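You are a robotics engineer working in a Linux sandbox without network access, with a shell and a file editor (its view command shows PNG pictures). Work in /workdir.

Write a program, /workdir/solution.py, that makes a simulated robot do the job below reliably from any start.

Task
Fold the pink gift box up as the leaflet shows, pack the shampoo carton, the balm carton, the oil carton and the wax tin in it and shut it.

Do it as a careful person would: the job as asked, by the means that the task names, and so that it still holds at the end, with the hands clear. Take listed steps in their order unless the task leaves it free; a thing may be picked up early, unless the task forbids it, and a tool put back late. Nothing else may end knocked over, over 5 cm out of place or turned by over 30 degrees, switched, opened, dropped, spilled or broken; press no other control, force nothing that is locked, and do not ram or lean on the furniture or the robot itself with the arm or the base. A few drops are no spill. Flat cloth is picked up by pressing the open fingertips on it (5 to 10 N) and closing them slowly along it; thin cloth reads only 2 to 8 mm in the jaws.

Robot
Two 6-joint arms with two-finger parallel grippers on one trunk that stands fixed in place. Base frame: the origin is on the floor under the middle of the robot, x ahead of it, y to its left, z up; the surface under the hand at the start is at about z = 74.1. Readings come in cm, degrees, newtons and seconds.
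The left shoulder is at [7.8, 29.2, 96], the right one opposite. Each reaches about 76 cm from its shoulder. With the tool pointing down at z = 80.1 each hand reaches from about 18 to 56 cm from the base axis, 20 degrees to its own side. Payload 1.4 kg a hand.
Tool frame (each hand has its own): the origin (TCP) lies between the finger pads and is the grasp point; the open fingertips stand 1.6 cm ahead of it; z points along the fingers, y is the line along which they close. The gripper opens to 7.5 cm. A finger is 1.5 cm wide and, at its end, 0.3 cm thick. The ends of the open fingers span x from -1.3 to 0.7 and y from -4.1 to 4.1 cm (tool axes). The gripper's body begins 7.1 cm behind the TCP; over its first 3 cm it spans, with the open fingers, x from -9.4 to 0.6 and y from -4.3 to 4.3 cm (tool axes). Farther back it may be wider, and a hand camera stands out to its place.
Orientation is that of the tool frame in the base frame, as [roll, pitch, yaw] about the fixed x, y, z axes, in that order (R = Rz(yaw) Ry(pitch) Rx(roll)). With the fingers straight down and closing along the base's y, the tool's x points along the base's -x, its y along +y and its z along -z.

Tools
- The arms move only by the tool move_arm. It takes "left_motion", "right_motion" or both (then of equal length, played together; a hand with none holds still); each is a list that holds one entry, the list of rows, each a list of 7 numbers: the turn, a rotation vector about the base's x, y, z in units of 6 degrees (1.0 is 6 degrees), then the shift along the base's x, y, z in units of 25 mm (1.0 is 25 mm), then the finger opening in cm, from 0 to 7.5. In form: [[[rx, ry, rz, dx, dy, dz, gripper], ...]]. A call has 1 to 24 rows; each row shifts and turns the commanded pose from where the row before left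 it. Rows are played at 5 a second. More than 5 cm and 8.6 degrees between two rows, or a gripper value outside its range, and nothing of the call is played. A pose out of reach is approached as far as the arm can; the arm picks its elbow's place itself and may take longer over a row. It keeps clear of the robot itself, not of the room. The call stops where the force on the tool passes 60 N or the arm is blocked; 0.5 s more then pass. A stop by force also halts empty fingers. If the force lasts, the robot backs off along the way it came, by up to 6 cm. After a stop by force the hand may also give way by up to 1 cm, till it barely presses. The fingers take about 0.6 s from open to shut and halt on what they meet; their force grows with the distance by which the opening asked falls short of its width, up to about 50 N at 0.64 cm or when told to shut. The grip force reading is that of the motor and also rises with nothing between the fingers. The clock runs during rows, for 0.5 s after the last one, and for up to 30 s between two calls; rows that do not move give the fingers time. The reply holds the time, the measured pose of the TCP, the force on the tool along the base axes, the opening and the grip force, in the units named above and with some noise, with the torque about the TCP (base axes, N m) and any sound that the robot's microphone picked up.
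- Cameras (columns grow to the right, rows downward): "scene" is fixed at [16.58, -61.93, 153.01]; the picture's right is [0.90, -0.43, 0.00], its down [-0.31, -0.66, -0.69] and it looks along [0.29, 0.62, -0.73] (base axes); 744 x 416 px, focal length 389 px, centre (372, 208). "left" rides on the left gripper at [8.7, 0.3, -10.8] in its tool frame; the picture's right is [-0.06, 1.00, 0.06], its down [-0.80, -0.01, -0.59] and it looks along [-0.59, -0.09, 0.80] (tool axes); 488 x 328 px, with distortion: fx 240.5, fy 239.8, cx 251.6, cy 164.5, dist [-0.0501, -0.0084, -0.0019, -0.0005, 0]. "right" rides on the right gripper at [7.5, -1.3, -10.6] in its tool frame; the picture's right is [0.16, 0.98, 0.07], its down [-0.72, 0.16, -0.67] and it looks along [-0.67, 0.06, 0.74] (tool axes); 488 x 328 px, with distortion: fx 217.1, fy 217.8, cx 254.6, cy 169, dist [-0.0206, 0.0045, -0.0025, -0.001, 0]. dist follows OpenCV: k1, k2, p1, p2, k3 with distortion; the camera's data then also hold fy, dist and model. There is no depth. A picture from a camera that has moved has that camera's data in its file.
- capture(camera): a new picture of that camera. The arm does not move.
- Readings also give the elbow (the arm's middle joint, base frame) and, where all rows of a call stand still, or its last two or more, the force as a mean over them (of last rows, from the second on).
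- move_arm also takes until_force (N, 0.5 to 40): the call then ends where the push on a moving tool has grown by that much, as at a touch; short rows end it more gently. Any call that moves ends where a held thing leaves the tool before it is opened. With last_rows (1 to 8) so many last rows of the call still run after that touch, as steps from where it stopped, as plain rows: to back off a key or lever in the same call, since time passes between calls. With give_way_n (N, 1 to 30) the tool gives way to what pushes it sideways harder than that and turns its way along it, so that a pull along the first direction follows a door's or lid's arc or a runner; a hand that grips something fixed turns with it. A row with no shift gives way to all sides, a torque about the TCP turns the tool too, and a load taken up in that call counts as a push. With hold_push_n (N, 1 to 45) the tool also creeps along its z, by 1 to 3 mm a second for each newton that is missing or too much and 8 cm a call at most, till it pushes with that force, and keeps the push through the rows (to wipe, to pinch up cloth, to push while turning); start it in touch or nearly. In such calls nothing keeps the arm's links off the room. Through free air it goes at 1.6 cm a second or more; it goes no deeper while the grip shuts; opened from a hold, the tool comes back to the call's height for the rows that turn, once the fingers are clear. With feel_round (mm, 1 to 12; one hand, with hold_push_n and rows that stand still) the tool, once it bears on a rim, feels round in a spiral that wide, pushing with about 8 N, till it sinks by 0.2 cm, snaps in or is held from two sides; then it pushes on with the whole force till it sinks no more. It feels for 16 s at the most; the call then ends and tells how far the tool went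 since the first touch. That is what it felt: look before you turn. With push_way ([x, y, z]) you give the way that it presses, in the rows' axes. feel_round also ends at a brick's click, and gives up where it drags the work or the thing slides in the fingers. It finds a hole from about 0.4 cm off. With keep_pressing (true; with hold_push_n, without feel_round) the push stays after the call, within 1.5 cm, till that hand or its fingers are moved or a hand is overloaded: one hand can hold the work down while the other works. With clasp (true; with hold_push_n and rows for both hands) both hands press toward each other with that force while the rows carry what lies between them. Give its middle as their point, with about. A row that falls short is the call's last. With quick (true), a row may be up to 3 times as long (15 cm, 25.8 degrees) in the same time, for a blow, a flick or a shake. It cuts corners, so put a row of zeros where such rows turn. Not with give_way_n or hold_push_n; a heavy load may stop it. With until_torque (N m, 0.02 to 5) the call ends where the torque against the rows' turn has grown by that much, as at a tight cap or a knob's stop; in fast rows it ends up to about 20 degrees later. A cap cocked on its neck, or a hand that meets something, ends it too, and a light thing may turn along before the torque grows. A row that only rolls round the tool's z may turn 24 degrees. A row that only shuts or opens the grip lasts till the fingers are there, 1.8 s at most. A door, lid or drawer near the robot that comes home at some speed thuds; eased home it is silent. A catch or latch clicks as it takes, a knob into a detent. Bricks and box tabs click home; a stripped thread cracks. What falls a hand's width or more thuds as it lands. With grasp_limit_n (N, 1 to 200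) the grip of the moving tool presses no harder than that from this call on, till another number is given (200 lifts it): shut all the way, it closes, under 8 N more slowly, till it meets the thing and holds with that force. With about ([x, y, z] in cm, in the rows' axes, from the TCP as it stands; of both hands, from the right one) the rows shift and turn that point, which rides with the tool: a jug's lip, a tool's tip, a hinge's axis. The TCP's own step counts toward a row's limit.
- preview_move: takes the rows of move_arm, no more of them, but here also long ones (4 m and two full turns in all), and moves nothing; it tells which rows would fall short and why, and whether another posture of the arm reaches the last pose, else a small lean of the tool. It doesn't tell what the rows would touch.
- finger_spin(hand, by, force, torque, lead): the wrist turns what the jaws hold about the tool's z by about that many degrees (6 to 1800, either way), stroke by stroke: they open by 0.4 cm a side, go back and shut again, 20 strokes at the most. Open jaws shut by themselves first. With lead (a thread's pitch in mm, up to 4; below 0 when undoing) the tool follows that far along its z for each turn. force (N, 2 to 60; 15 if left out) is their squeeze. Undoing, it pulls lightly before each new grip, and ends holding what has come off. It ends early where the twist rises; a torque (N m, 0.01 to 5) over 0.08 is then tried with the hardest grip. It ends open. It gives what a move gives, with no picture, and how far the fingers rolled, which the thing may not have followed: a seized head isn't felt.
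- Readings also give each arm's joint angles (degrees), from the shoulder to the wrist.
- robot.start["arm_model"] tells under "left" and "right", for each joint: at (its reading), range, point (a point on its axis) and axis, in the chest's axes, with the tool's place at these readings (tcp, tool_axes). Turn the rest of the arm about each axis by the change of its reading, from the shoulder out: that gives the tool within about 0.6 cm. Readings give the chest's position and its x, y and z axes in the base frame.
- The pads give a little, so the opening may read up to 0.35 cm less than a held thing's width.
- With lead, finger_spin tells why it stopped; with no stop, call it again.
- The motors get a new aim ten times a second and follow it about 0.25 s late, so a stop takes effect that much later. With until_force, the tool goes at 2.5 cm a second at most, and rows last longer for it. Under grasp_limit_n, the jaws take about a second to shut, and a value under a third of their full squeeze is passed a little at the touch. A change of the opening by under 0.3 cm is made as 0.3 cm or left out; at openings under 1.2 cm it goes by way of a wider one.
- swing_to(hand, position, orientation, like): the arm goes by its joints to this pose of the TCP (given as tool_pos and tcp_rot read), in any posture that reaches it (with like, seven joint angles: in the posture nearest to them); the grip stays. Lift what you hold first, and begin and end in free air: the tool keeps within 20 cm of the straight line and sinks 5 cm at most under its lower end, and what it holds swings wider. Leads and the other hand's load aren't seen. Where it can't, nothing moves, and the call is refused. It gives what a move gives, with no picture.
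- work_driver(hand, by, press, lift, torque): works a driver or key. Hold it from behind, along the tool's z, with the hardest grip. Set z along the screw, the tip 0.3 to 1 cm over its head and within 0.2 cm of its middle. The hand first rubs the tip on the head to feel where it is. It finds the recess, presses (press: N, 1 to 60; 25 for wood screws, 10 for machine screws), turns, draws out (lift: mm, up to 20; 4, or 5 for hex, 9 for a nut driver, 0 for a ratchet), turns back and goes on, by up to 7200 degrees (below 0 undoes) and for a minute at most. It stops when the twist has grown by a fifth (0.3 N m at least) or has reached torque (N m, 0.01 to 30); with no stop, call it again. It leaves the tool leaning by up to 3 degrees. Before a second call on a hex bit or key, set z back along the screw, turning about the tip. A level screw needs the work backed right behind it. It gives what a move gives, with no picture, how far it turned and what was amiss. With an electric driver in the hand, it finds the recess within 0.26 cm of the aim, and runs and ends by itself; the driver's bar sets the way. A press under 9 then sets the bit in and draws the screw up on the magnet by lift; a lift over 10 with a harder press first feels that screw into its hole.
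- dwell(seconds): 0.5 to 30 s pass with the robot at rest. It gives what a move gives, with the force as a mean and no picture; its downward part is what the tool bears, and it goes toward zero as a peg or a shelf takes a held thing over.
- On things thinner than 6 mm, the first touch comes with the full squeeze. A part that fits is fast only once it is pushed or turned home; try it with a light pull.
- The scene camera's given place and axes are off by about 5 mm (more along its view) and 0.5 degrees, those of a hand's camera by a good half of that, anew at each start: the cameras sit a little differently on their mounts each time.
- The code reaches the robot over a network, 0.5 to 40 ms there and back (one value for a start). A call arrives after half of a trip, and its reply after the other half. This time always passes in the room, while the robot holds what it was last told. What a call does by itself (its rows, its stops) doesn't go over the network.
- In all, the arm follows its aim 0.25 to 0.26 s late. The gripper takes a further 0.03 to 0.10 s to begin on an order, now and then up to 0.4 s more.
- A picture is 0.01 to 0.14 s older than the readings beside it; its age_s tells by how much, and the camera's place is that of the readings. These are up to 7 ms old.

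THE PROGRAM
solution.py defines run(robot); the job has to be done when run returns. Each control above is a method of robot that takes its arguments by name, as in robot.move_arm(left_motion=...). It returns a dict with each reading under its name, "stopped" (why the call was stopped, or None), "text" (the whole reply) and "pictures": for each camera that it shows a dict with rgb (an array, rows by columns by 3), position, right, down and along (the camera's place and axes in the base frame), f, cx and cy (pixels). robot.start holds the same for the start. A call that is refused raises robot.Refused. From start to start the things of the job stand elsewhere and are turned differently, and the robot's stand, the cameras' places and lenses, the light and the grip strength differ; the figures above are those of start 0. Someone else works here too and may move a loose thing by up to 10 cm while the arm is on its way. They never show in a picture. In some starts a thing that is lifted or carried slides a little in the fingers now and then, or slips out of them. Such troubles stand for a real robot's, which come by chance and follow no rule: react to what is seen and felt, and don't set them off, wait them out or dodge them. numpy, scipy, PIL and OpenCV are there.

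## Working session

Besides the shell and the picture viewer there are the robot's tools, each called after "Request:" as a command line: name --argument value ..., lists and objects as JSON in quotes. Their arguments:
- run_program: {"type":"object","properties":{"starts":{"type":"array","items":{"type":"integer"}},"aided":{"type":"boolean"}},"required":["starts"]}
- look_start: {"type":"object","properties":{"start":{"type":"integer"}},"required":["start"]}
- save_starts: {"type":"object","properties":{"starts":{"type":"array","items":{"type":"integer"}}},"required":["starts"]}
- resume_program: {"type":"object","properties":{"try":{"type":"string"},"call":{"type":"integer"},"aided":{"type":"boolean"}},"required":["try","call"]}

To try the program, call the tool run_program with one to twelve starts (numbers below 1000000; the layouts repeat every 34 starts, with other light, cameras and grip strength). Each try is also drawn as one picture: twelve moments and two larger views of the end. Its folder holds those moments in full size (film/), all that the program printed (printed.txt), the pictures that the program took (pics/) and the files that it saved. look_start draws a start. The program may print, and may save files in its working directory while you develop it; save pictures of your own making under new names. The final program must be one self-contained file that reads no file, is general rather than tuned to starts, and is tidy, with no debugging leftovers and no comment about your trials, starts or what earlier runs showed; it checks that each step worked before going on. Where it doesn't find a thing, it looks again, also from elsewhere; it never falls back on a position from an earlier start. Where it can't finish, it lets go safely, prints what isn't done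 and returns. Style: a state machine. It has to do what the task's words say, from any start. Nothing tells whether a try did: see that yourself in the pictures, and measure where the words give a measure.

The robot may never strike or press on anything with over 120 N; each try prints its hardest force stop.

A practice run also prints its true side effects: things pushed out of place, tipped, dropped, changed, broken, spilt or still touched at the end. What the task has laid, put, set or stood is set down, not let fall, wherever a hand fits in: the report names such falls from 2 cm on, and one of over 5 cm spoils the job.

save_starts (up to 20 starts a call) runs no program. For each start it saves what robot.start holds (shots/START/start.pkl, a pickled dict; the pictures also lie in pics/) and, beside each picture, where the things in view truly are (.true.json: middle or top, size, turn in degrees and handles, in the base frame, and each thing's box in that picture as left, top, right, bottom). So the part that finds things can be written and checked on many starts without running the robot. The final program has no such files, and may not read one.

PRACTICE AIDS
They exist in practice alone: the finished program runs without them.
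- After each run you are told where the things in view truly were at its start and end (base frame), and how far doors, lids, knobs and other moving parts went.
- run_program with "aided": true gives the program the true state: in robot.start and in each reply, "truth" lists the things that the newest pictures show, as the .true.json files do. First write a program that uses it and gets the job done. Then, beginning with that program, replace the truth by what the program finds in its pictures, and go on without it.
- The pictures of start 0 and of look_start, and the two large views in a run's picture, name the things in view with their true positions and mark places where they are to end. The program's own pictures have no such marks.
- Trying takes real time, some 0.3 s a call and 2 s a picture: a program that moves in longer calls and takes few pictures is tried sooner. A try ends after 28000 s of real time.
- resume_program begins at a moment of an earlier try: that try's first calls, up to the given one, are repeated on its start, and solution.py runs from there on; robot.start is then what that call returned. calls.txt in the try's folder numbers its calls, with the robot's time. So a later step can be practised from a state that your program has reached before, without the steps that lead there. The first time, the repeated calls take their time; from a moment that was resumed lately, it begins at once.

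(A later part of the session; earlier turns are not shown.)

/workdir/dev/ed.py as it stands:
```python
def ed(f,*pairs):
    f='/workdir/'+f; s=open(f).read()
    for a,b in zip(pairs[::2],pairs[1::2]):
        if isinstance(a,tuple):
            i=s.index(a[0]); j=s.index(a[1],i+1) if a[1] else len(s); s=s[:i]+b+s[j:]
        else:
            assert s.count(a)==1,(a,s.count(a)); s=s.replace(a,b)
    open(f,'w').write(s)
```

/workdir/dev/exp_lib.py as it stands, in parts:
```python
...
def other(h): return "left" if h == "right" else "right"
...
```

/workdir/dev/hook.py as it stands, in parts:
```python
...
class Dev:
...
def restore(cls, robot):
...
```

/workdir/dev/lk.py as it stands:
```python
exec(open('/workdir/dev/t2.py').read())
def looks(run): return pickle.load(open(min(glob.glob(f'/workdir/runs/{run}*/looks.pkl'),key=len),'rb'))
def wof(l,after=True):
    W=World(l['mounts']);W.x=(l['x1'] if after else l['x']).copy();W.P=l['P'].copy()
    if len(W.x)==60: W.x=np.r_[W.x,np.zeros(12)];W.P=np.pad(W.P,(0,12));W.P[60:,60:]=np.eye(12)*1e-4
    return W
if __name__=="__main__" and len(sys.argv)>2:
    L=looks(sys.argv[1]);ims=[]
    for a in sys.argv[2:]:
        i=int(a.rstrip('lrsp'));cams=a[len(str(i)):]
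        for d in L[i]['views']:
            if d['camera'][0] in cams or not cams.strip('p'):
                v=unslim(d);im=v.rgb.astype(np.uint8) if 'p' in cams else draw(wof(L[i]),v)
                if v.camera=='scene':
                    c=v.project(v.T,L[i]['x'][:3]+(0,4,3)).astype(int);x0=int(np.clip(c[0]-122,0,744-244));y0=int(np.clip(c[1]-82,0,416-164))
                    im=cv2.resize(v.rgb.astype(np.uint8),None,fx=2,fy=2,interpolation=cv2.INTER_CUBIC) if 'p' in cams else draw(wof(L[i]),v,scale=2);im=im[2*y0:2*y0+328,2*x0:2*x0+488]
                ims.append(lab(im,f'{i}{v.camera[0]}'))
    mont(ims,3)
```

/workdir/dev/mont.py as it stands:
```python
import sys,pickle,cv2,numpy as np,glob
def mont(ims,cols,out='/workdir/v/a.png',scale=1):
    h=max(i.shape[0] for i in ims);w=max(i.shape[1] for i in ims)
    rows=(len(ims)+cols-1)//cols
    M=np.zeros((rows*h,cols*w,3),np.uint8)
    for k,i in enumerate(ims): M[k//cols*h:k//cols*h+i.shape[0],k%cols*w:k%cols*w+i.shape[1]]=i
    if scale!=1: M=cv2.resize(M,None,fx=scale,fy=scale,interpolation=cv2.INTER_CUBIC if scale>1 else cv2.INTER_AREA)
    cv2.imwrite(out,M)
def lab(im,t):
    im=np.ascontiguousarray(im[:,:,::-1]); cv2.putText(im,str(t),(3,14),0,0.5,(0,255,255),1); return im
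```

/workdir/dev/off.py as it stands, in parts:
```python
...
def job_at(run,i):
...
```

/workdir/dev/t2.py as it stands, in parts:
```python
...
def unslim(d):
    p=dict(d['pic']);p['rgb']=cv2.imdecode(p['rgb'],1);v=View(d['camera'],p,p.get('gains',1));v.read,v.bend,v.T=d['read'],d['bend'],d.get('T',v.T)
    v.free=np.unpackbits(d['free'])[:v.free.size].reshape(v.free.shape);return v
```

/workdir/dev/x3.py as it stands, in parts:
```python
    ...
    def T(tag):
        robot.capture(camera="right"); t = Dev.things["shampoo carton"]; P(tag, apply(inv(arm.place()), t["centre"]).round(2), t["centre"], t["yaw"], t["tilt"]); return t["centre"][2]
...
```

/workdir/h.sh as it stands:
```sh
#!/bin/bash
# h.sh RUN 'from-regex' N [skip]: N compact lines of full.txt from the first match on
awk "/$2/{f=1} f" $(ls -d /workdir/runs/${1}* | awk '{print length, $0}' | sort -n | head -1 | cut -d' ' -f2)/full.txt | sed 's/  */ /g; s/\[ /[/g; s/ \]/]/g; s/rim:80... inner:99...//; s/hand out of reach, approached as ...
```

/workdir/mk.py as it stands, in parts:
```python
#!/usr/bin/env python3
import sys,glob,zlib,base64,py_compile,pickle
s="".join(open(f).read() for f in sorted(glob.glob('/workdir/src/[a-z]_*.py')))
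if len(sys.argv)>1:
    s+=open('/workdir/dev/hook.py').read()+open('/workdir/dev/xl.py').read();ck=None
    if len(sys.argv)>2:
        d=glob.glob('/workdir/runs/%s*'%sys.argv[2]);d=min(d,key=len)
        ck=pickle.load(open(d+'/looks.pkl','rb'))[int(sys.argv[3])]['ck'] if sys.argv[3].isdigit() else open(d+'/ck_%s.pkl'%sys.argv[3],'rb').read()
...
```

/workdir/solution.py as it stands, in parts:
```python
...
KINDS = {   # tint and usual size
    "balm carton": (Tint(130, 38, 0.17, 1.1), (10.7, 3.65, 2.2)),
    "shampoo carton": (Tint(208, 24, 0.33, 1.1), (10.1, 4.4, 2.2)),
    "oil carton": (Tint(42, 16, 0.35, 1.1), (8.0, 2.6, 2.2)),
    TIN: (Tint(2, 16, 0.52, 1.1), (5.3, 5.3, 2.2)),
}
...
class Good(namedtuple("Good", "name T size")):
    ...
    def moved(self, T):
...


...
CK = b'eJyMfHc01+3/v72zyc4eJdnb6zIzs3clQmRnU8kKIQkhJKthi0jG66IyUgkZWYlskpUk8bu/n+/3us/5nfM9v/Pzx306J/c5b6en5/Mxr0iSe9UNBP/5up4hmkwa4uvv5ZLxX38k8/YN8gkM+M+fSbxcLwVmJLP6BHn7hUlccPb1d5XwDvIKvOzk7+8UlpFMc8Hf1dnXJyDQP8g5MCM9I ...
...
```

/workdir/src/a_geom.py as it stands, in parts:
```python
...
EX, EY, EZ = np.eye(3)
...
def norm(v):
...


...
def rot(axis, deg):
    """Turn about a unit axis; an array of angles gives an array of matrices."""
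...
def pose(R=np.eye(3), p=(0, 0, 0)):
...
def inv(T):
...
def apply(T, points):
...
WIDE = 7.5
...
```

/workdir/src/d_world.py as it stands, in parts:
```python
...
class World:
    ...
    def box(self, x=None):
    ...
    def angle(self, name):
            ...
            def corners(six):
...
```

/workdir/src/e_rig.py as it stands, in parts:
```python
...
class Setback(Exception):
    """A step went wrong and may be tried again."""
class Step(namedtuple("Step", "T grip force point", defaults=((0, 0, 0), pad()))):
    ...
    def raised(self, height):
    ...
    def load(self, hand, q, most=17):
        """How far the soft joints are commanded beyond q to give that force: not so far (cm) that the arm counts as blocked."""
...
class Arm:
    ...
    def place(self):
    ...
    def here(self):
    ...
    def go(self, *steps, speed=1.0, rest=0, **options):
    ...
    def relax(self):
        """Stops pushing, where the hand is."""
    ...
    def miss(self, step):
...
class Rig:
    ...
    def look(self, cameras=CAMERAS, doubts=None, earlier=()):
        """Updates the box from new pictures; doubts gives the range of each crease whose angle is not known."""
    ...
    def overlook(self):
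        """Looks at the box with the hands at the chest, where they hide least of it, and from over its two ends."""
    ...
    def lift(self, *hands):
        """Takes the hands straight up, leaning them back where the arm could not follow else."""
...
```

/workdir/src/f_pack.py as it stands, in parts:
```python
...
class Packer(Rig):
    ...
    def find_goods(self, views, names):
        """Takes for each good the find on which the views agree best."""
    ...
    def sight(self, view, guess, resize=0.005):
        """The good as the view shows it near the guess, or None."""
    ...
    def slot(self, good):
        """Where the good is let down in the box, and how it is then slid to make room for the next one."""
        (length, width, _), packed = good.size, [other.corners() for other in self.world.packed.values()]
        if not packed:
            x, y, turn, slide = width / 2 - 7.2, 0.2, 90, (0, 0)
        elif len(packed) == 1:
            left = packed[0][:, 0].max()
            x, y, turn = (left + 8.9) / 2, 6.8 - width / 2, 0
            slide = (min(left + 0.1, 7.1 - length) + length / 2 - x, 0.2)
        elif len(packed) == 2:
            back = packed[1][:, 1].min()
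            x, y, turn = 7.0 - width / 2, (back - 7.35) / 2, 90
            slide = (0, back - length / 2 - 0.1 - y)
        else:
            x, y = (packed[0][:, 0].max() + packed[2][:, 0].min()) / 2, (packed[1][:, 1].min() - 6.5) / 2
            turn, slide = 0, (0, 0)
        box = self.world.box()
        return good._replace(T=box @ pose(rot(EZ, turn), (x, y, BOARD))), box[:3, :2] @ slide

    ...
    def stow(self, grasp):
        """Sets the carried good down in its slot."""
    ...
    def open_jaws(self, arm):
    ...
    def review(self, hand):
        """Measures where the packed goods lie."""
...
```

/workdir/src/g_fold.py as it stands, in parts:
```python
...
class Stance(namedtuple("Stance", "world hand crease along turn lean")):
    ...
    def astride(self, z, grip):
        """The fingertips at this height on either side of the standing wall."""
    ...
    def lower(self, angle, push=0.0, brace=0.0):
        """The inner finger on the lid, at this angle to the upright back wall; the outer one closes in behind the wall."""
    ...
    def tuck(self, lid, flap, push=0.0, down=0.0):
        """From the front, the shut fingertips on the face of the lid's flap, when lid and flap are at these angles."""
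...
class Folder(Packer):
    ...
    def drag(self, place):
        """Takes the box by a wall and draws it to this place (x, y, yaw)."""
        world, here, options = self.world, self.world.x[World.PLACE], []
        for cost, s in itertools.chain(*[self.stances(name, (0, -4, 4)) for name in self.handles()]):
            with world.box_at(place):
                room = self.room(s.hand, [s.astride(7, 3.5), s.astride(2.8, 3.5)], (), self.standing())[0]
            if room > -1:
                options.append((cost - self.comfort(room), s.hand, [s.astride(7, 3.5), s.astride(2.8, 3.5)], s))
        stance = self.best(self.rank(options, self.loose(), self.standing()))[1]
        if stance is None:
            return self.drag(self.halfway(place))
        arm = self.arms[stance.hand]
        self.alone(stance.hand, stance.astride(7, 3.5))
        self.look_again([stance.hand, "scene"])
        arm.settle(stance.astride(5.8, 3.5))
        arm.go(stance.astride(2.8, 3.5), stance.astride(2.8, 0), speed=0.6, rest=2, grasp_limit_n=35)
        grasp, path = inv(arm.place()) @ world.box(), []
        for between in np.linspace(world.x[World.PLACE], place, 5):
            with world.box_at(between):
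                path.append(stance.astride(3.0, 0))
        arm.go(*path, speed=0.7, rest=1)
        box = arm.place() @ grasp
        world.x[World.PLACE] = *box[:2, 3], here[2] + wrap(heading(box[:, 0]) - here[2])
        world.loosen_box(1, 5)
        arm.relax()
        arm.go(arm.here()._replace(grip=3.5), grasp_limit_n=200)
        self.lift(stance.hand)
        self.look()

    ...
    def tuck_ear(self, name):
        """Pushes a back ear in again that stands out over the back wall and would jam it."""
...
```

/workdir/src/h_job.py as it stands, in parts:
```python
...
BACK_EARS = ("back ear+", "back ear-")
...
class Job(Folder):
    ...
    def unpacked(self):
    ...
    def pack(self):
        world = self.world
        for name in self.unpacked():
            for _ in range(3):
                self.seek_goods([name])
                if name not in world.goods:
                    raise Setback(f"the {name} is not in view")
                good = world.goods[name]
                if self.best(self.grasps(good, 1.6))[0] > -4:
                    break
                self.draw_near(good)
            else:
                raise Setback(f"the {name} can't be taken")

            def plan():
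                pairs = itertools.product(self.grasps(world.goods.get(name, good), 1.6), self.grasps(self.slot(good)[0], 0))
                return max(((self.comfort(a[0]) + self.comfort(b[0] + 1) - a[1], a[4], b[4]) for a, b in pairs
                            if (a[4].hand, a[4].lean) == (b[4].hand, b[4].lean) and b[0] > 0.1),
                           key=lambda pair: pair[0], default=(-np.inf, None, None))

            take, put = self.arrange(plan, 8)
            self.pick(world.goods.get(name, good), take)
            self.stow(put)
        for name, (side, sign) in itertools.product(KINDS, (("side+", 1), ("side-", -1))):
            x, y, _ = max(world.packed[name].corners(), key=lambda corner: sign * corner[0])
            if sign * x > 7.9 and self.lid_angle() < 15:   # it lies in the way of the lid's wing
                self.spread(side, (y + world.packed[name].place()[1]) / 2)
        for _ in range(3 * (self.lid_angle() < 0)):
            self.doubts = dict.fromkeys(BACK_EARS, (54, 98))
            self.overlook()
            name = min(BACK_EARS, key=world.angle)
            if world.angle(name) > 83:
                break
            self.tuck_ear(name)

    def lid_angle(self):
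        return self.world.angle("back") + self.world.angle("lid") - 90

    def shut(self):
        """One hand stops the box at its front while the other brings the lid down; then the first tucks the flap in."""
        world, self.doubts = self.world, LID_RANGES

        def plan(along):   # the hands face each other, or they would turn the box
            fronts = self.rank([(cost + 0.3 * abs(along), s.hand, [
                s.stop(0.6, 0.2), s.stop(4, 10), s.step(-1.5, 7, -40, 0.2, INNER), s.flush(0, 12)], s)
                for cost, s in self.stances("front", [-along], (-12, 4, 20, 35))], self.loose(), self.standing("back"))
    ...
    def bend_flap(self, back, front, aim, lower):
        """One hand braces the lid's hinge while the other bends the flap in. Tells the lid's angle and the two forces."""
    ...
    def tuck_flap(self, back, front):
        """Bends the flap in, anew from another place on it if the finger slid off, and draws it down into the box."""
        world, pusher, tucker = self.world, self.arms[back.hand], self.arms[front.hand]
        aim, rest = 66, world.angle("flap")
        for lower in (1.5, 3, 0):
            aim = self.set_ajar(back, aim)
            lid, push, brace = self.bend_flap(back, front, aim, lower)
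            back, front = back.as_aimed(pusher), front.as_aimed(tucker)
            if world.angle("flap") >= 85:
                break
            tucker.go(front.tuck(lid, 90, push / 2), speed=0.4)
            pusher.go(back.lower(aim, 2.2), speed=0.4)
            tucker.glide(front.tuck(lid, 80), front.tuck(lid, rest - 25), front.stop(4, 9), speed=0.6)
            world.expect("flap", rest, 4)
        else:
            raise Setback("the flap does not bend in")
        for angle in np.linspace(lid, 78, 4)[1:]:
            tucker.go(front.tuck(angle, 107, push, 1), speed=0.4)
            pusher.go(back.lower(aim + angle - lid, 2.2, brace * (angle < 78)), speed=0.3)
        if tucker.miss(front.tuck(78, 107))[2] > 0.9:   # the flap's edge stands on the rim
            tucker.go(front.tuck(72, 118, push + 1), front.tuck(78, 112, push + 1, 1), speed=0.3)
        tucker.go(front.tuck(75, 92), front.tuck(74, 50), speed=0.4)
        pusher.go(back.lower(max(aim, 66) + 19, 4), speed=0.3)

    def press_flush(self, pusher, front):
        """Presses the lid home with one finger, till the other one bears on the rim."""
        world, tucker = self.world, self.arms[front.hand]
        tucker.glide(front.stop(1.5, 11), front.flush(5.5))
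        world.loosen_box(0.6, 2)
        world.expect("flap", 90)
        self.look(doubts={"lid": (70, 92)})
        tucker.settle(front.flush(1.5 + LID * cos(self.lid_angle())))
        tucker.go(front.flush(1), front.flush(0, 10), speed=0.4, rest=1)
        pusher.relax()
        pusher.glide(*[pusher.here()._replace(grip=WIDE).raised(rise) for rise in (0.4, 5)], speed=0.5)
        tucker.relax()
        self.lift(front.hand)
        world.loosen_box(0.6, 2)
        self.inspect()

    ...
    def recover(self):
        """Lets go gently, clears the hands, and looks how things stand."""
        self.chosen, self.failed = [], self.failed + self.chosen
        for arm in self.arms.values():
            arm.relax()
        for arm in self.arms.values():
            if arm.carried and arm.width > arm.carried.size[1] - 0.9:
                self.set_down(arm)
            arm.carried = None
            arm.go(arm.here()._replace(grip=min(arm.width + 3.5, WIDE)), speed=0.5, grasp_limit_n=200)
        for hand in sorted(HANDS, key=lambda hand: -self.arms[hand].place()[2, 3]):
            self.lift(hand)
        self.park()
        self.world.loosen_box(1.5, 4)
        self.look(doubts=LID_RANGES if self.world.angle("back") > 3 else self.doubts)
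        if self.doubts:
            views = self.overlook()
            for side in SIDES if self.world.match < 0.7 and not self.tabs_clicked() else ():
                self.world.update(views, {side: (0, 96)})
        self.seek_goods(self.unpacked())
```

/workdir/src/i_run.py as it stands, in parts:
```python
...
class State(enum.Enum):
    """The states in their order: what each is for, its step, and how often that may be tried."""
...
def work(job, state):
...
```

```bash
cd /workdir && ./h.sh 129 . 40
```

```text
 r [2.1 3.2 1.3] m [-0. 0.1 0.1] F [-1 0 0] g5.0/0 
 r [2. 3.2 1.1] m [-0.1 0. -0.1] F [-1 -1 -4] g5.0/0 
down [-0.36 -0.5 1.14] [48.3, -5.4, 76.2] 9.0 0
 r [1.6 3. 0.4] m [-0.5 -0.1 -0.7] F [0 0 -2] g5.8/0 
open [-0.87 -0.32 0.58] [48.3, -5.4, 76.2] 9.0 0
 r [1.6 3. 0.5] m [-0. 0. 0.] F [1 1 -2] g5.8/0 
 r [2.1 3.2 2.7] m [0. 0.1 0.] F [0 -1 0] g5.8/0 
up [0.03 -0.52 2.69] [48.3, -5.4, 76.2] 9.0 0
END call 904 t=1325 be-=91 w-=99 s-=90 lid=5 back=2 flap=61 fe-=90 w+=92 be+=92 front=89 inner=97 rim=82 fe+=90 s+=89 box=46.1,-8.4,5,t
```

```bash
cd /workdir && cat dev/off.py && cat > dev/st.py <<'E'
exec(open('/workdir/dev/off.py').read())
for d in sorted(glob.glob('/workdir/runs/127_*')):
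    r=d.split('/')[-1]
    L=pickle.load(open(d+'/looks.pkl','rb'))
    k=[i for i,l in enumerate(L) if l['doubts'] and 'back ear+' in l['doubts'] and 'back ear-' in l['doubts']][0]
    j=job_at(r,k);W=j.world;l=L[k];views=[unslim(v) for v in l['views']]
    b=l['box'];B=inv(pose(rot(EZ,b['yaw']),b['centre']));print(r,k)
    j.find_goods(views,KINDS)
    for n,g in W.packed.items():
        p=apply(B,l['things'][n]['centre'])[:2];s=' %s %s'%(n[0],(g.place()[:2]-p).round(1))
        for v in views:
            t=j.sight(v,g.moved(W.box()))
            s+=' '+v.camera[0]+('-' if t is None else '%.1f,%.1f'%tuple(t.moved(inv(W.box())).place()[:2]-p))
        t=W.goods.get(n)
        print(s,'F','-' if t is None else '%.1f,%.1f'%tuple(t.moved(inv(W.box())).place()[:2]-p))
E
```

```text
exec(open('/workdir/dev/lk.py').read().split("\nif __name__")[0])
def job_at(run,i):
    d=min(glob.glob(f'/workdir/runs/{run}*'),key=len)
    d=pickle.loads(pickle.load(open(d+'/looks.pkl','rb'))[i]['ck']) if isinstance(i,int) else pickle.load(open(d+f'/ck_{i}.pkl','rb'))
    rig=Job.__new__(Job); rig.chosen=[]; rig.failed=[]; rig.__dict__.update(d["rig"]); rig.world=World(None); rig.world.__dict__.update(d["world"]); rig.arms={}
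    rig.world.goods={n: Good(*g) for n,g in d["goods"].items()}; rig.world.packed={n: Good(*g) for n,g in d["packed"].items()}
    for h in HANDS:
        a=rig.arms[h]=Arm.__new__(Arm); a.__dict__.update(d["arms"][h]); a.world,a.carried=rig.world,a.carried and Good(*a.carried)
    rig.truth=d
    return rig
def short(s): return None if s is None else tuple(np.round(x,1).tolist() if isinstance(x,(float,tuple)) else x for x in s[1:])
```

```bash
cd /workdir && head -12 dev/lk.py | cut -c1-220
```

```text
exec(open('/workdir/dev/t2.py').read())
def looks(run): return pickle.load(open(min(glob.glob(f'/workdir/runs/{run}*/looks.pkl'),key=len),'rb'))
def wof(l,after=True):
    W=World(l['mounts']);W.x=(l['x1'] if after else l['x']).copy();W.P=l['P'].copy()
    if len(W.x)==60: W.x=np.r_[W.x,np.zeros(12)];W.P=np.pad(W.P,(0,12));W.P[60:,60:]=np.eye(12)*1e-4
    return W
if __name__=="__main__" and len(sys.argv)>2:
    L=looks(sys.argv[1]);ims=[]
    for a in sys.argv[2:]:
        i=int(a.rstrip('lrsp'));cams=a[len(str(i)):]
        for d in L[i]['views']:
            if d['camera'][0] in cams or not cams.strip('p'):
```

```bash
cd /workdir && grep -n "^def " dev/t2.py | cut -c1-100; sed -n 13,15p dev/lk.py | cut -c1-160
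```

```text
6:def shot(i):
11:def rpose(r,h): return pose(Rotation.from_euler("xyz", r[h + "_tcp_rot"], degrees=True).as_matrix
12:def draw(W,v,x=None,scale=1):
20:def unslim(d):
                v=unslim(d);im=v.rgb.astype(np.uint8) if 'p' in cams else draw(wof(L[i]),v)
                if v.camera=='scene':
                    c=v.project(v.T,L[i]['x'][:3]+(0,4,3)).astype(int);x0=int(np.clip(c[0]-122,0,744-244));y0=int(np.clip(c[1]-82,0,416-164))
```

```bash
cd /workdir && python3 dev/st.py 2>&1 | sed 's/  */ /g; s/0\././g' | head -42
```

```text
127_start14 91
 b [-. .2] l.5,.1 r.3,.3 s.1,.1 l.1,.2 r.3,.1 s.1,.1 F .3,-.4
 s [.1 .6] l- r.7,.8 s.0,.1 l-.0,.2 r.4,.5 s.0,.1 F .1,.0
 o [.1 .2] l.1,-.4 r-.1,.2 s.1,-.3 l.2,-.3 r.2,.1 s.1,-.2 F .4,.2
 w [.1 .3] l- r.3,.2 s.2,-.0 l- r.3,.2 s.1,.0 F .5,.3
127_start2 92
 b [-. .3] l.1,-.0 r.3,.3 s-.0,1.4 l.1,-.1 r.2,.2 s.3,1.6 F .0,.4
 s [.1 .2] l- r.9,.5 s.0,.6 l-.2,.3 r.4,.4 s- F -.1,.0
 o [.2 .2] l.0,-.3 r.2,.2 s.1,-.0 l.3,-.6 r.1,-.0 s-.0,1.5 F .3,.1
 w [.1 .2] l.3,-.8 r.3,.2 s.0,.4 l.1,-.4 r.2,.1 s.1,.3 F .3,-.6
127_start35 118
 b [1.5 .1] l.0,-.1 r- s- l-.0,-.3 r-.1,-.0 s- F .0,-.7
 s [13.1 3.9] l- r- s- l- r- s- F .0,.0
 o [.1 . ] l.1,-.7 r- s-.3,-.3 l.1,-.7 r.2,-.0 s-.3,-.3 F -.4,-.5
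 w [-.3 .1] l-.1,-.5 r- s-.1,-.1 l-.1,-.5 r.2,-.1 s- F .4,-.1
127_start36 95
 b [-.1 .3] l.1,-.0 r.6,.3 s.4,.9 l.1,-.8 r.2,.3 s.4,.9 F .4,-.6
 s [.1 . ] l- r.8,.6 s.3,.8 l-.0,.1 r.3,.4 s.5,.8 F .1,-.7
 o [.2 .2] l.2,-.3 r.0,.2 s-.0,.2 l.2,-.3 r.2,.0 s-.1,.9 F .3,.2
 w [. .2] l.3,-.6 r.4,.2 s.1,.3 l.2,-.4 r.2,.1 s-.1,.2 F .0,.4
127_start39 88
 b [-.2 -.4] l-.3,-.0 r.2,.1 s.1,-.4 l.1,.1 r-.0,-.1 s.0,-.4 F .6,-.4
 s [-. -.4] l- r.2,.0 s-.1,.2 l.1,-.2 r.0,.0 s-.1,.2 F .3,-.7
 o [ .2 -.5] l.7,-.4 r- s.0,-.1 l.6,-.4 r.3,.2 s.0,-.1 F .4,.3
 w [ . -.5] l.4,-.1 r.0,.1 s-.1,.2 l.3,-.1 r.1,.1 s-.1,.3 F .2,.2
127_start40 100
 b [. .1] l- r.2,.2 s- l.2,-.3 r.0,.2 s.3,-.4 F .3,.4
 s [.2 .1] l- r.4,.4 s-.1,-1.0 l.2,.1 r.2,.4 s- F -.0,.1
 o [.3 .2] l.4,-.3 r.5,.2 s.4,-.6 l.5,-.4 r.2,.2 s- F .4,.3
 w [.1 .1] l- r.2,.1 s- l.2,-.2 r.0,.1 s- F .4,-.4
127_start48 97
 b [. .] l.1,-.1 r.4,.1 s.0,-.3 l.2,-.5 r.1,.1 s.0,-.3 F .3,-.7
 s [-.3 .5] l.2,.0 r.5,.3 s.1,-2.0 l.1,-.2 r.2,.3 s.0,-2.0 F .2,-.6
 o [.1 .1] l.1,-.5 r.1,.1 s.3,-1.2 l.4,-.5 r.2,.0 s.5,-3.1 F .4,.2
 w [.1 .1] l.4,-.6 r.3,.1 s.3,-1.5 l.3,-.3 r.1,.1 s- F .3,.2
127_start6 163
 b [. .] l.5,-.1 r.1,.3 s.1,-.3 l.8,-.9 r.1,.2 s-.1,-.3 F .2,-.6
 s [.2 .5] l- r.2,.4 s.7,-.9 l.2,.0 r.1,.3 s.9,-.4 F .2,.1
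 o [.7 .5] l.7,.2 r-.1,-.2 s.6,-.7 l.1,-.6 r.1,-.3 s.6,-.7 F .7,-.2
 w [.2 .1] l- r.2,.1 s.5,-.5 l.3,-.4 r.2,.1 s.8,-1.1 F .7,-.8
```

```bash
cd /workdir && python3 - <<'E'
exec(open('dev/ed.py').read())
ed('src/f_pack.py','''        arm.carried = None
        arm.relax()
        arm.go(arm.here()._replace(grip=min(arm.width + 1.0, WIDE)), speed=0.4, rest=2, grasp_limit_n=200)
        arm.go(arm.here().raised(2), speed=0.5)
        self.lift(arm.hand)
''','''        """Lets go of the good, feels just over it that it has not clung to a finger, and wipes it off if it has."""
        arm.carried, width = None, arm.width
        arm.relax()
        loose = arm.here()._replace(grip=min(width + 1, WIDE))
        tight = loose._replace(grip=width - 1)
        for press in (0, 4, 8):
            arm.go(loose._replace(force=-press * EZ), speed=0.4, rest=2, grasp_limit_n=200)
            arm.go(loose.raised(2.3), speed=0.5, rest=1)
            arm.go(tight.raised(2.3), rest=4, grasp_limit_n=9)
            if arm.width < width - 0.5:
                break
            arm.go(tight, tight._replace(force=-4 * EZ), speed=0.4)
        arm.go(loose.raised(2.3), grasp_limit_n=200)
        self.lift(arm.hand)
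''','''        (length, width, _), packed = good.size, [other.corners() for other in self.world.packed.values()]
''','''        length, width, _ = good.size
        packed = [self.world.packed[name].corners() for name in list(KINDS)[:list(KINDS).index(good.name)]]
''')
ed('src/g_fold.py','''        arm.go(stance.astride(2.8, 3.5), stance.astride(2.8, 0), speed=0.6, rest=2, grasp_limit_n=35)
''','''        arm.go(stance.astride(2.8, 3.5), stance.astride(2.8, 0), speed=0.6, rest=2, grasp_limit_n=35)
        if not 0.08 < arm.width < 1.4 or arm.miss(stance.astride(2.8, 0))[2] > 1.2:
            raise Setback("the wall is not in the jaws")
''')
ed('src/h_job.py','''            self.stow(put)
        for name, (side, sign)''','''            self.stow(put)
        if self.lid_angle() < 0:
            self.make_way()

    def take_stock(self):
        """Looks how the back ears stand, and whether the goods still lie where they were put."""
        world, self.doubts = self.world, dict.fromkeys(BACK_EARS, (54, 98))
        views = sorted(self.overlook(), key=lambda view: view.T[2, 3])
        for name, good in list(world.packed.items()):
            sights = [self.sight(view, good.moved(world.box())) for view in views]
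            seen = [sight.moved(inv(world.box())) for sight in sights if sight]
            if not seen:
                del world.packed[name]
            elif min(norm(sight.place() - good.place()) for sight in seen[:2]) > 0.6:
                world.packed[name] = seen[0]
        if self.unpacked():
            raise Setback(f"the {self.unpacked()[0]} is not in its place")

    def make_way(self):
        """Pushes goods out of the way of the lid's wings, and the back ears out of the way of the back wall."""
        world = self.world
        self.take_stock()
        for name, (side, sign)''','''            if sign * x > 7.9 and self.lid_angle() < 15:   # it lies in the way of the lid's wing
''','''            if sign * x > 7.9:
''','''        for _ in range(3 * (self.lid_angle() < 0)):
            self.doubts = dict.fromkeys(BACK_EARS, (54, 98))
            self.overlook()
            name = min(BACK_EARS, key=world.angle)
            if world.angle(name) > 83:
                break
            self.tuck_ear(name)
''','''        for _ in range(3):
            name = min(BACK_EARS, key=world.angle)
            if world.angle(name) <= 83:
                self.tuck_ear(name)
                self.take_stock()
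''')
E
grep -h -A8 "^  drag" runs/1[12][0-9]_start*/full.txt | grep -o "g[0-9.]*/3[0-9]" | cut -d/ -f1 | sort | uniq -c | tr '\n' ' '; echo; grep "^CK pack" runs/127_start6/full.txt | head -1;  ./h.sh 127_start6 'bend_flap' 62 | grep -v "^ l .*g6.2/. $"
```

```text
    277 g0.2      18 g0.9       2 g3.8      15 g3.9       9 g4.0 
CK pack c1591 t=2055 be-=90 s-=89 w-=96 back=1 fe-=90 inner=96 front=89 rim=83 flap=57 s+=89 w+=95 fe+=90 be+=84 box=38.7,-0.4,-17,t0
 bend_flap left back 0 -90 35 right front 0 90 -12 66 1.5
 r [0.1 -8.2 11.9] m [0.1 -0. -0.1] F [0 0 1] g0.3/0 
 r [0.3 -8. 12.] m [0.3 0.2 0.1] F [-1 0 0] g0.3/0 
 r [0. -8.1 12.] m [0. 0.1 0.1] F [0 0 0] g0.3/0 
 look#168 c1623 r 0.79 [0.1 -0.1 -0.3 0.3] w-:102/96
 r [-0.2 -8.6 10.2] m [-0.2 -0.2 -0.3] F [0 -1 -1] g0.3/0 
 r [-0.2 -8.5 10.1] m [-0.2 -0.1 -0.4] F [-1 0 0] g0.3/0 
 r [-0.2 -8.5 10.2] m [-0.2 -0.1 -0.3] F [0 1 -1] g0.3/0 
 r [-0.1 -7.8 9.6] m [-0.1 -0. 0.3] F [1 2 -1] g0.3/0 back=89 lid=67 flap=68
 l [0.2 3.2 7.4] m [0.2 0.1 0.1] F [1 0 -2] g6.3/0 flap=65
 r [-0.1 -7.4 9.1] m [-0.1 0. 0.4] F [1 2 -1] g0.3/0 back=86 lid=72 flap=73
 l [0.2 3.3 7.3] m [0.2 0.2 0.] F [0 -1 -1] g6.3/1 
 r [0.2 -6.8 8.7] m [0.1 0.2 0.4] F [-1 3 -2] g0.2/0 lid=74 flap=92
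 l [0.2 3.4 7.3] m [0.2 0.3 -0.] F [0 -3 -1] g6.3/1 
 r [0.2 -6.5 8.3] m [0.2 -0.1 0.3] F [0 4 -2] g0.2/0 flap=104
 l [0.2 3.4 7.2] m [0.2 0.3 -0.] F [1 -1 -1] g6.3/1 
 r [0.2 -6.5 8.3] m [0.2 -0.1 0.2] F [0 4 0] g0.2/0 
 l [0.2 3.3 7.2] m [0.2 0.2 -0.] F [0 -4 -1] g6.3/1 
 look#169 c1639 lrs 0.86 [0.1 -0.1 -0.3 0.6] w-:105/96 flap:109/105
 r [0.3 -6.4 8.3] m [0.2 -0. 0.1] F [0 5 -1] g0.2/0 
 l [0.1 3.4 7.2] m [0.2 0.3 -0.1] F [-2 -3 0] g6.3/1 
 r [0.3 -6.5 8.3] m [0.2 -0. 0.1] F [2 4 -2] g0.2/0 
 l [0.1 3.5 7.2] m [0.2 0.3 -0.1] F [-1 -4 -1] g6.3/1 
 look#170 c1646 lrs 0.86 [0.1 -0. -0.3 0.6] w-:105/96 flap:103/104
 r [0.4 -6.5 7.3] m [0.2 -0. -0.1] F [0 2 0] g0.2/0 flap=106
 l [0.2 3.3 7.2] m [0.3 0.3 0.3] F [-1 -5 -2] g6.3/0 
 r [0.5 -6.4 6.4] m [0.3 0.2 0.1] F [0 2 -1] g0.3/0 flap=110
 l [0.2 2.9 7.1] m [0.3 0.1 0.6] F [2 -4 -2] g6.3/0 back=90 lid=71 flap=116
 r [0.6 -6.2 5.4] m [0.4 0.4 0.2] F [0 1 0] g0.3/0 back=88 lid=74
 l [0.3 2.9 6.9] m [0.4 0.2 0.8] F [1 -2 -5] g6.0/0 back=90 lid=72
 r [0.6 -9.7 6.9] m [0.4 -0.9 -0.8] F [-2 3 1] g0.2/0 flap=60
 l [0.7 2.8 6.9] m [0.8 0.2 1.4] F [2 -4 -9] g6.0/0 flap=55
 r [0.3 -7.8 10.9] m [0.1 -0. 0.4] F [-3 -2 0] g1.8/0 lid=78 flap=53
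 look#171 c1658 lrs 0.77 [-0. -0.1 -0.3 -0.2] w-:106/96 lid:80/78 flap:90/53
 r [0.2 -7.7 9.8] m [0.1 0. 0.1] F [-2 -2 0] g1.8/0 
 r [0.2 -7.8 5.5] m [0.1 0. 0.5] F [1 1 -12] g1.8/0 lid=88 flap=8
 l [0.3 6. 5.6] m [-0.1 0.3 0.] F [-3 1 0] g6.0/0 
 l [0.4 6.1 10.7] m [0.1 0.1 0.1] F [0 1 0] g7.5/0 
 r [-0.9 -6.9 5.9] m [-0.2 -0.1 0.2] F [3 3 0] g1.8/0 flap=23
 r [-1. -6.7 10.6] m [-0.1 0.2 0.1] F [1 0 0] g1.8/0 back=85 lid=74 flap=27
 look#172 c1667 lrs 0.65 [0. -0. -0.3 0.1] w-:106/96 back:84/85 lid:75/74 flap:90/27
SETBACK the lid does not stay shut shut ['shut']
 cpu 24
== recover
 l [0.5 6. 10.9] m [0.1 0.1 0.2] F [0 0 1] g7.5/0 
 r [-0.8 -6.5 10.8] m [0.1 0.1 0.2] F [0 1 0] g1.8/0 
 l [0.6 6. 10.9] m [0. 0.1 0.] F [1 -1 0] g7.5/0 
 r [-0.8 -6.5 11.1] m [0. 0.1 0.2] F [1 0 -1] g5.2/0 lid=71 flap=31
 r [-0.9 -6.5 12.9] m [-0.1 -0. -0.2] F [0 -1 0] g5.2/0 back=83 lid=66
 l [0.6 6.1 11.] m [0.1 0.1 0.1] F [0 0 -1] g7.5/0 
 l [-21. 31.4 17.7] m [-0. -0.1 0.3] F [1 1 0] g7.5/0 
 r [5.6 -35.3 17.5] m [-0.2 0. 0.1] F [0 0 0] g5.2/0 back=49 lid=51
 look#173 c1678 lrs 0.76 [0.1 -0.1 -0.3 0.2] w-:106/96 back:53/49 lid:47/51 flap:90/31
 l [-18.3 11.1 20.3] m [-0.1 -0. -0.1] F [-1 0 0] g0.5/0 be-=88
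 r [-6.3 -18.5 20.8] m [0. 0.2 0.4] F [-2 0 -1] g0.5/0 
 l [-9.1 18. 15.2] m [-0. 0.1 -0.2] F [2 0 1] g0.5/0 
 r [2.6 -12.1 15.1] m [-0.2 -0.3 -0.3] F [1 2 0] g0.5/0 
 look#174 c1688 0.00 [0.1 -0.1 -0.3 0.1] back:48/49 lid:52/51 flap:90/31
 look#175 c1691 lrs 0.68 [0.1 -0.1 -0.3 0.1] flap:90/31
 cpu 30
== fold_tucks
 l [-18.2 11.1 20.5] m [-0. 0.1 0.1] F [-1 1 -1] g0.5/0 
```

```bash
cd /workdir && awk '/== shut/{n++} n==2' runs/127_start6/full.txt | awk '/bend_flap/{f++} f==1||f==2' | sed 's/  */ /g; s/\[ /[/g; s/ \]/]/g' | grep -v "^ l .*g6../. $" | cut -c1-110 | head -44; for r in 127_start2 127_start39 127_start48 127_start40; do echo $r; awk '/bend_flap/{f=1} f' runs/$r/full.txt | awk '/look#/{n++} n==3' | sed 's/  */ /g; s/\[ /[/g; s/ \]/]/g' | grep "^ l " | cut -c1-100; done
```

```text
 bend_flap left back 0 -90 20 right front 0 90 4 53.2 1.5
 r [-0.1 -8.4 12.8] m [-0.1 -0. -0.] F [0 0 0] g0.2/0 
 look#186 c1766 r 0.91 [0.1 -0. -0.3 0.3] 
 r [-0. -8.4 11.4] m [-0. 0. -0.1] F [0 0 -1] g0.2/0 
 r [0.1 -8.2 10.1] m [0.1 0.1 0.2] F [-1 -1 0] g0.2/0 lid=74 flap=41
 l [-1. 3.8 7.6] m [-0.8 -0. -0.7] F [1 0 0] g7.0/0 
 r [-0.1 -7.7 9.1] m [-0.1 0.3 0.1] F [-1 1 -1] g0.2/0 lid=78
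 l [-1. 3.7 7.6] m [-0.8 -0. -0.7] F [-1 0 0] g7.0/0 
 r [0.1 -7. 8.6] m [0.1 0.3 0.2] F [2 3 -2] g0.2/0 lid=80 flap=43
 l [-1. 3.8 7.6] m [-0.8 0. -0.7] F [0 1 0] g7.0/0 
 r [0. -6.1 8.3] m [0. 0.4 0.3] F [1 3 -2] g0.2/0 lid=83 flap=41
 l [-1. 3.8 7.6] m [-0.8 -0. -0.7] F [0 0 1] g7.0/0 
 r [0.1 -6.1 8.2] m [0.1 0.3 0.3] F [0 1 0] g0.2/0 
 l [-1. 3.7 7.6] m [-0.7 -0. -0.7] F [0 0 1] g7.0/0 
 look#187 c1780 lrs 0.89 [0.1 0. -0.3 0.5] flap:40/41
 r [0. -6.4 7.9] m [0. 0. -0.] F [0 1 -1] g0.2/0 
 l [-1. 3.7 7.7] m [-0.7 -0.1 -0.6] F [0 -1 0] g7.0/0 
 r [0.1 -6.4 8.1] m [0.1 0.1 0.1] F [-1 0 1] g0.2/0 
 l [-1. 3.8 7.7] m [-0.7 0. -0.7] F [0 0 1] g7.0/0 
 look#188 c1787 lrs 0.91 [0.1 0. -0.3 0.5] flap:40/41
 r [0. -6.7 8.6] m [0. 0.4 0.2] F [-1 0 -1] g0.2/0 lid=81
 l [-1.2 3.6 7.5] m [-0.9 -0.2 -0.8] F [-4 0 2] g7.0/0 
 r [-0.1 -12.2 8.9] m [-0.1 -0. -0.1] F [1 0 0] g0.2/0 lid=71
 look#189 c1793 lrs 0.90 [0.1 -0.1 -0.3 0.2] back:85/84 lid:70/71
 bend_flap left back 0.3 -90 20 right front 0.0 90 4 53.2 3
 r [0.1 -8.3 12.5] m [0.1 0.1 0.2] F [-1 0 0] g0.2/0 
 r [0.2 -8.2 12.6] m [0.1 0.1 0.2] F [0 -1 -1] g0.2/0 
 r [0.1 -8.3 12.5] m [0. 0.1 0.2] F [0 0 0] g0.2/0 
 look#190 c1797 r 0.91 [0.1 -0.1 -0.3 0.2] 
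 r [-0.4 -9. 10.2] m [-0.4 -0.3 -0.4] F [-1 -1 0] g0.2/0 
 r [-0.3 -8.9 10.2] m [-0.3 -0.2 -0.4] F [-2 0 1] g0.2/0 flap=43
 r [-0.2 -8.8 10.3] m [-0.2 -0.2 -0.3] F [-1 0 0] g0.2/0 
 r [0.3 -7.9 9.6] m [0.3 0.4 0.4] F [0 0 -1] g0.2/0 lid=75 flap=45 box=39.2,-1.4,-22,t0
 l [-1. 3.7 7.8] m [-0.7 -0.1 -0.6] F [3 0 -1] g7.0/0 
 r [0.3 -7.5 8.7] m [0.3 0.3 0.4] F [0 0 -1] g0.2/0 lid=78
 l [-1. 3.7 7.8] m [-0.6 -0.1 -0.5] F [1 0 0] g7.0/0 
 r [0.4 -6.8 8.3] m [0.4 0.4 0.5] F [0 2 0] g0.2/1 lid=81
 l [-1. 3.7 7.8] m [-0.6 -0.1 -0.6] F [0 1 -1] g7.0/0 
 r [0.4 -6.1 7.9] m [0.4 0.4 0.5] F [0 1 -1] g0.2/0 lid=84 flap=41
 l [-1. 3.7 7.8] m [-0.6 -0.1 -0.6] F [0 0 0] g7.0/0 
 r [0.4 -6.1 7.9] m [0.4 0.4 0.6] F [1 1 -1] g0.2/0 
 l [-1. 3.6 7.8] m [-0.6 -0.1 -0.5] F [0 0 1] g7.0/0 
 look#191 c1813 lrs 0.90 [0.1 -0. -0.3 0.6] flap:43/41
 r [0.5 -6.2 7.8] m [0.4 0.4 0.5] F [-1 1 -2] g0.2/1 back=87
127_start2
 l [0.2 3.2 6.7] m [0.1 0.3 0.1] F [1 -2 -4] g6.2/0 lid=76 back=86 flap=105
 l [0.1 3.1 6.5] m [-0. 0.4 0.1] F [0 -2 -3] g6.2/0 flap=103
 l [0.1 3.1 6.3] m [-0. 0.4 0.3] F [2 -3 -4] g6.2/0 lid=80 back=88 flap=106
 l [0.1 2.8 5.] m [-0. 0.3 -0.2] F [1 -3 -4] g5.9/0 lid=93 flap=87
127_start39
 l [-0. 3.4 6.8] m [-0.1 0.4 -0.2] F [1 -2 -2] g6.2/0 lid=78 flap=94
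 l [-0. 3.4 6.4] m [-0. 0.5 -0.3] F [1 -2 -2] g6.2/0 flap=92
 l [-0.1 3.4 6.2] m [-0.1 0.7 -0.2] F [2 -3 -3] g6.2/0 
 l [-0.3 2.9 5.] m [-0.3 0.3 -0.5] F [1 0 -3] g6.0/0 lid=95 back=88 flap=85 box=39.5,-9.2,-25,t0
127_start48
 l [0.5 2.8 6.9] m [0.1 0.1 0.5] F [2 -4 -3] g6.2/0 lid=77 flap=115
 l [0.5 2.6 6.3] m [0.1 -0. 0.4] F [1 -3 -1] g6.2/11 flap=113
 l [0.5 2.8 6.1] m [0.1 0.2 0.5] F [2 -1 -4] g5.9/0 
 l [0.5 2.4 5.4] m [0.1 -0.1 0.5] F [0 0 -5] g6.0/0 lid=89 flap=91
127_start40
 l [-0.3 3.4 7.1] m [-0.1 0.4 0.1] F [2 -3 -2] g6.3/0 flap=102
 l [-0.3 3.4 6.8] m [-0.1 0.5 0.1] F [1 -2 -2] g6.3/0 
 l [-0.4 3.2 6.5] m [-0.1 0.4 0.1] F [1 -2 -2] g6.3/0 lid=80 flap=102
 l [-0.4 2.5 5.4] m [-0.1 -0.1 -0.1] F [-1 0 -2] g6.0/1 lid=93 flap=87 box=42.4,-3.3,-14,t0
```

```bash
cd /workdir && python3 - <<'E'
exec(open('dev/ed.py').read())
ed('src/h_job.py','''            lid, push, brace = self.bend_flap(back, front, aim, lower)
''','''            lag = pusher.miss(back.lower(aim))[2]
            lid, push, brace = self.bend_flap(back, front, aim, lower)
''','''        for angle in np.linspace(lid, 78, 4)[1:]:
            tucker.go(front.tuck(angle, 107, push, 1), speed=0.4)
            pusher.go(back.lower(aim + angle - lid, 2.2, brace * (angle < 78)), speed=0.3)
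''','''        down = 2.2
        for angle in np.linspace(lid, 78, 4)[1:]:
            tucker.go(front.tuck(angle, 107, push, 1), speed=0.4)
            for down in np.arange(down, 9, 1.5):   # a lid that stayed behind would take the flap off the finger
                pusher.go(back.lower(aim + angle - lid, down, brace * (angle < 78)), speed=0.3)
                if pusher.miss(back.lower(aim + angle - lid))[2] < lag + 0.15:
                    break
''','''max(aim, 66) + 19, 4), speed=0.3)''','''max(aim, 66) + 19, max(down, 4)), speed=0.3)''',
'''        self.look(doubts={"lid": (70, 92)})
''','''        self.look(doubts={"lid": (70, 92)})
        if self.lid_angle() < 83:
            self.look(doubts={"flap": (30, 110)})
            if world.angle("flap") < 72:
                raise Setback("the flap has sprung out")
''')
E
./mk.py x2 127_start6 pack SHUT; grep -c "^CK pack" runs/127_start6/full.txt; ./mk.py x2 127_start6 163 SHUT; cat dev/x2.py
```

```text
127_start6 call 2276
5
127_start6 call 1591
def main(robot):
    Dev.cheat = False; Dev.verbose = 1; Dev.maxfails = 0; Dev.until = None
    work(restore(Job, robot) if CK else Job(robot), State[START])
```

Request:
resume_program --try "127_start6" --call 1591 --aided true

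```text
start 6: the program ran to its end; ended at 2151 s after 82 calls; force stops 0; side effects: none; picture: runs/130_start6/film.png
truly, at the start (base frame, cm): pink gift box middle [50.7, 5.0, 74.1], turned 0.0 degrees; shampoo carton middle [42.9, 43.4, 75.0], turned 44.0 degrees; pink gift box inside top [50.7, 5.2, 74.3], turned 0.0 degrees; balm carton middle [38.0, -36.3, 75.1], turned -124.0 degrees; oil carton middle [59.1, -35.0, 75.1], turned 164.0 degrees; wax tin middle [32.5, -5.3, 75.1], turned -33.0 degrees; pink gift box left back ear middle [39.2, 15.5, 74.1], turned to 0.0 degrees (shut 90.0, open 0.0); pink gift box left side middle [39.2, 5.0, 74.1], turned to 0.0 degrees (shut 90.0, open 0.0); pink gift box left lid wing middle [40.2, 25.8, 74.1], turned to 0.0 degrees (shut 90.0, open 0.0); pink gift box back wall middle [50.7, 15.6, 74.1], turned to -0.0 degrees (shut 90.0, open 0.0); pink gift box left front ear middle [39.2, -5.7, 74.1], turned to -0.0 degrees (shut 90.0, open 0.0); pink gift box lid middle [50.7, 25.6, 74.1], turned to 0.0 degrees (shut 90.0, open 0.0); pink gift box inner wall middle [50.7, -10.8, 74.1], turned to 0.0 degrees (shut 90.0, open 0.0); pink gift box front wall middle [50.7, -5.5, 74.1], turned to -0.0 degrees (shut 90.0, open 0.0); pink gift box wall top middle [50.7, -8.2, 74.1], turned to -0.0 degrees (shut 90.0, open 0.0); pink gift box lid flap middle [50.6, 35.1, 74.1], turned to 0.0 degrees (shut 90.0, open 0.0)
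truly, at the end (base frame, cm): pink gift box middle [39.2, -1.2, 74.1], turned -22.0 degrees; pink gift box wall top middle [36.2, -8.4, 78.9], turned to 83.2 degrees (shut 90.0, open 0.0); pink gift box lid flap middle [36.5, -7.6, 78.5], turned to 90.5 degrees (shut 90.0, open 0.0); pink gift box lid middle [39.5, -0.4, 79.6], turned to 87.0 degrees (shut 90.0, open 0.0); pink gift box inner wall middle [36.4, -8.1, 76.6], turned to 95.9 degrees (shut 90.0, open 0.0); pink gift box front wall middle [36.1, -8.7, 76.5], turned to 89.4 degrees (shut 90.0, open 0.0); pink gift box back wall middle [42.4, 6.5, 76.5], turned to 86.8 degrees (shut 90.0, open 0.0); pink gift box left back ear middle [36.1, 8.6, 76.5], turned to 89.3 degrees (shut 90.0, open 0.0); pink gift box left lid wing middle [31.4, 2.4, 77.9], turned to 95.7 degrees (shut 90.0, open 0.0); pink gift box left side middle [30.7, 2.3, 76.5], turned to 88.8 degrees (shut 90.0, open 0.0); pink gift box right side middle [47.7, -4.7, 76.5], turned to 88.8 degrees (shut 90.0, open 0.0); leaflet middle [77.3, -3.1, 87.2], turned -94.0 degrees
truly, parts that move: pink gift box left back ear turns from 90 (shut) to 0 (open) degrees: 0 at the start, -21.7 to 172 on the way, 89.3 at the end; pink gift box left side turns from 90 (shut) to 0 (open) degrees: 0 at the start, 0 to 143.9 on the way, 88.8 at the end; pink gift box left lid wing turns from 90 (shut) to 0 (open) degrees: 0 at the start, 0 to 172 on the way, 95.7 at the end; pink gift box back wall turns from 90 (shut) to 0 (open) degrees: -0 at the start, -0.7 to 90.7 on the way, 86.8 at the end; pink gift box left front ear turns from 90 (shut) to 0 (open) degrees: -0 at the start, -21.7 to 172 on the way, 89.6 at the end; pink gift box lid turns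 from 90 (shut) to 0 (open) degrees: 0 at the start, -0.4 to 87.2 on the way, 87 at the end; pink gift box inner wall turns from 90 (shut) to 0 (open) degrees: 0 at the start, 0 to 108.1 on the way, 95.9 at the end; pink gift box front wall turns from 90 (shut) to 0 (open) degrees: -0 at the start, -1.3 to 90.8 on the way, 89.4 at the end
```

```bash
cd /workdir && awk '/bend_flap/{f=1} f' runs/130*/full.txt | awk '/look#/{n++} n>=3' | sed 's/  */ /g; s/\[ /[/g; s/ \]/]/g' | cut -c1-120 | head -30; cat > dev/x3.py <<'E'
def main(robot):
    Dev.cheat = False; Dev.verbose = 1; Dev.maxfails = 1
    job = restore(Job, robot); W = job.world; arm = job.arms["right"]
    arm.go(arm.here()._replace(grip=2.9), rest=5, grasp_limit_n=9)
    arm.go(arm.here().raised(-6.2)._replace(force=-2 * EZ), speed=0.5, rest=1)
    job.open_jaws(arm); job.review("right")
    work(job, State.PACK)
E
./mk.py x3 127_start35 93 PACK
```

```text
 look#6 c1646 lrs 0.85 [0.1 -0. -0.3 -0.2] w-:105/96 flap:103/104
 r [0.2 -6.5 7.2] m [-0. -0. 0.] F [0 4 -2] g0.2/0 lid=78 flap=109
 l [0. 3.3 6.8] m [0.3 0.3 -0.1] F [0 -3 -2] g6.3/1 
 r [0.3 -6.5 6.3] m [0.1 0.1 0.1] F [0 3 -1] g0.2/0 flap=111
 l [0. 3.1 6.8] m [0.3 0.2 0.2] F [1 -4 -2] g6.3/1 back=88 lid=76 flap=114
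 r [0.5 -6.3 5.4] m [0.3 0.4 0.2] F [0 2 -2] g0.2/0 lid=78
 l [0.1 3.2 6.7] m [0.4 0.4 0.4] F [0 -3 -3] g6.0/0 
 l [0.1 3.1 6.7] m [0.4 0.4 0.4] F [-1 -1 -4] g6.0/0 
 l [0.1 3.1 6.7] m [0.4 0.4 0.4] F [2 -1 -5] g6.0/0 
 l [0.2 3.2 6.6] m [0.4 0.4 0.3] F [0 -1 -5] g6.0/1 back=86 lid=80
 l [0.2 3.1 6.5] m [0.4 0.4 0.2] F [-1 -1 -7] g6.0/1 lid=82
 r [0.3 -8.7 7.9] m [0.1 0.2 0.1] F [0 -1 1] g0.3/0 lid=87 flap=90
 l [-0.5 2.8 5.8] m [-0.2 0.2 0.3] F [1 -2 -10] g6.0/1 back=90 lid=83 flap=95
 r [-0. -7.7 10.9] m [-0.2 0. 0.4] F [1 1 -1] g1.8/0 
 look#7 c1662 lrs 0.88 [0.1 -0.1 -0.3 -0.7] w-:105/96 lid:86/83
 r [0.2 -7.6 8.4] m [0. 0.2 0.2] F [-1 1 0] g1.8/0 
 r [0.1 -7.8 8.] m [-0. -0. -0.3] F [0 -1 0] g1.8/0 
 r [0.2 -7.8 7.9] m [-0. -0. -0.3] F [-1 -2 0] g1.8/0 
 r [0.3 -7.7 6.6] m [0.2 0.1 1.6] F [-1 1 -17] g1.8/0 
 l [-0.3 5.8 5.] m [0.1 0.1 0.1] F [1 -1 2] g6.0/0 back=87 lid=87 flap=90
 l [-0.1 5.9 10.1] m [0.2 0.1 0.1] F [1 -1 0] g7.5/0 
 r [-0.8 -6.7 7.1] m [-0.2 0.1 0.3] F [2 2 0] g1.8/0 
 r [-0.7 -6.6 9.8] m [0. 0.1 0.3] F [0 -1 -1] g1.8/0 
 look#8 c1673 lrs 0.86 [0.1 -0. -0.3 -0.5] w-:105/96 back:86/87 lid:87/87
SETBACK the lid does not stay shut shut ['shut']
 cpu 16
END call 1673 t=2150 be-=89 s-=89 w-=96 back=87 fe-=90 lid=87 inner=96 front=89 rim=83 flap=90 s+=89 w+=95 fe+=90 be+=90
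127_start35 call 896
```

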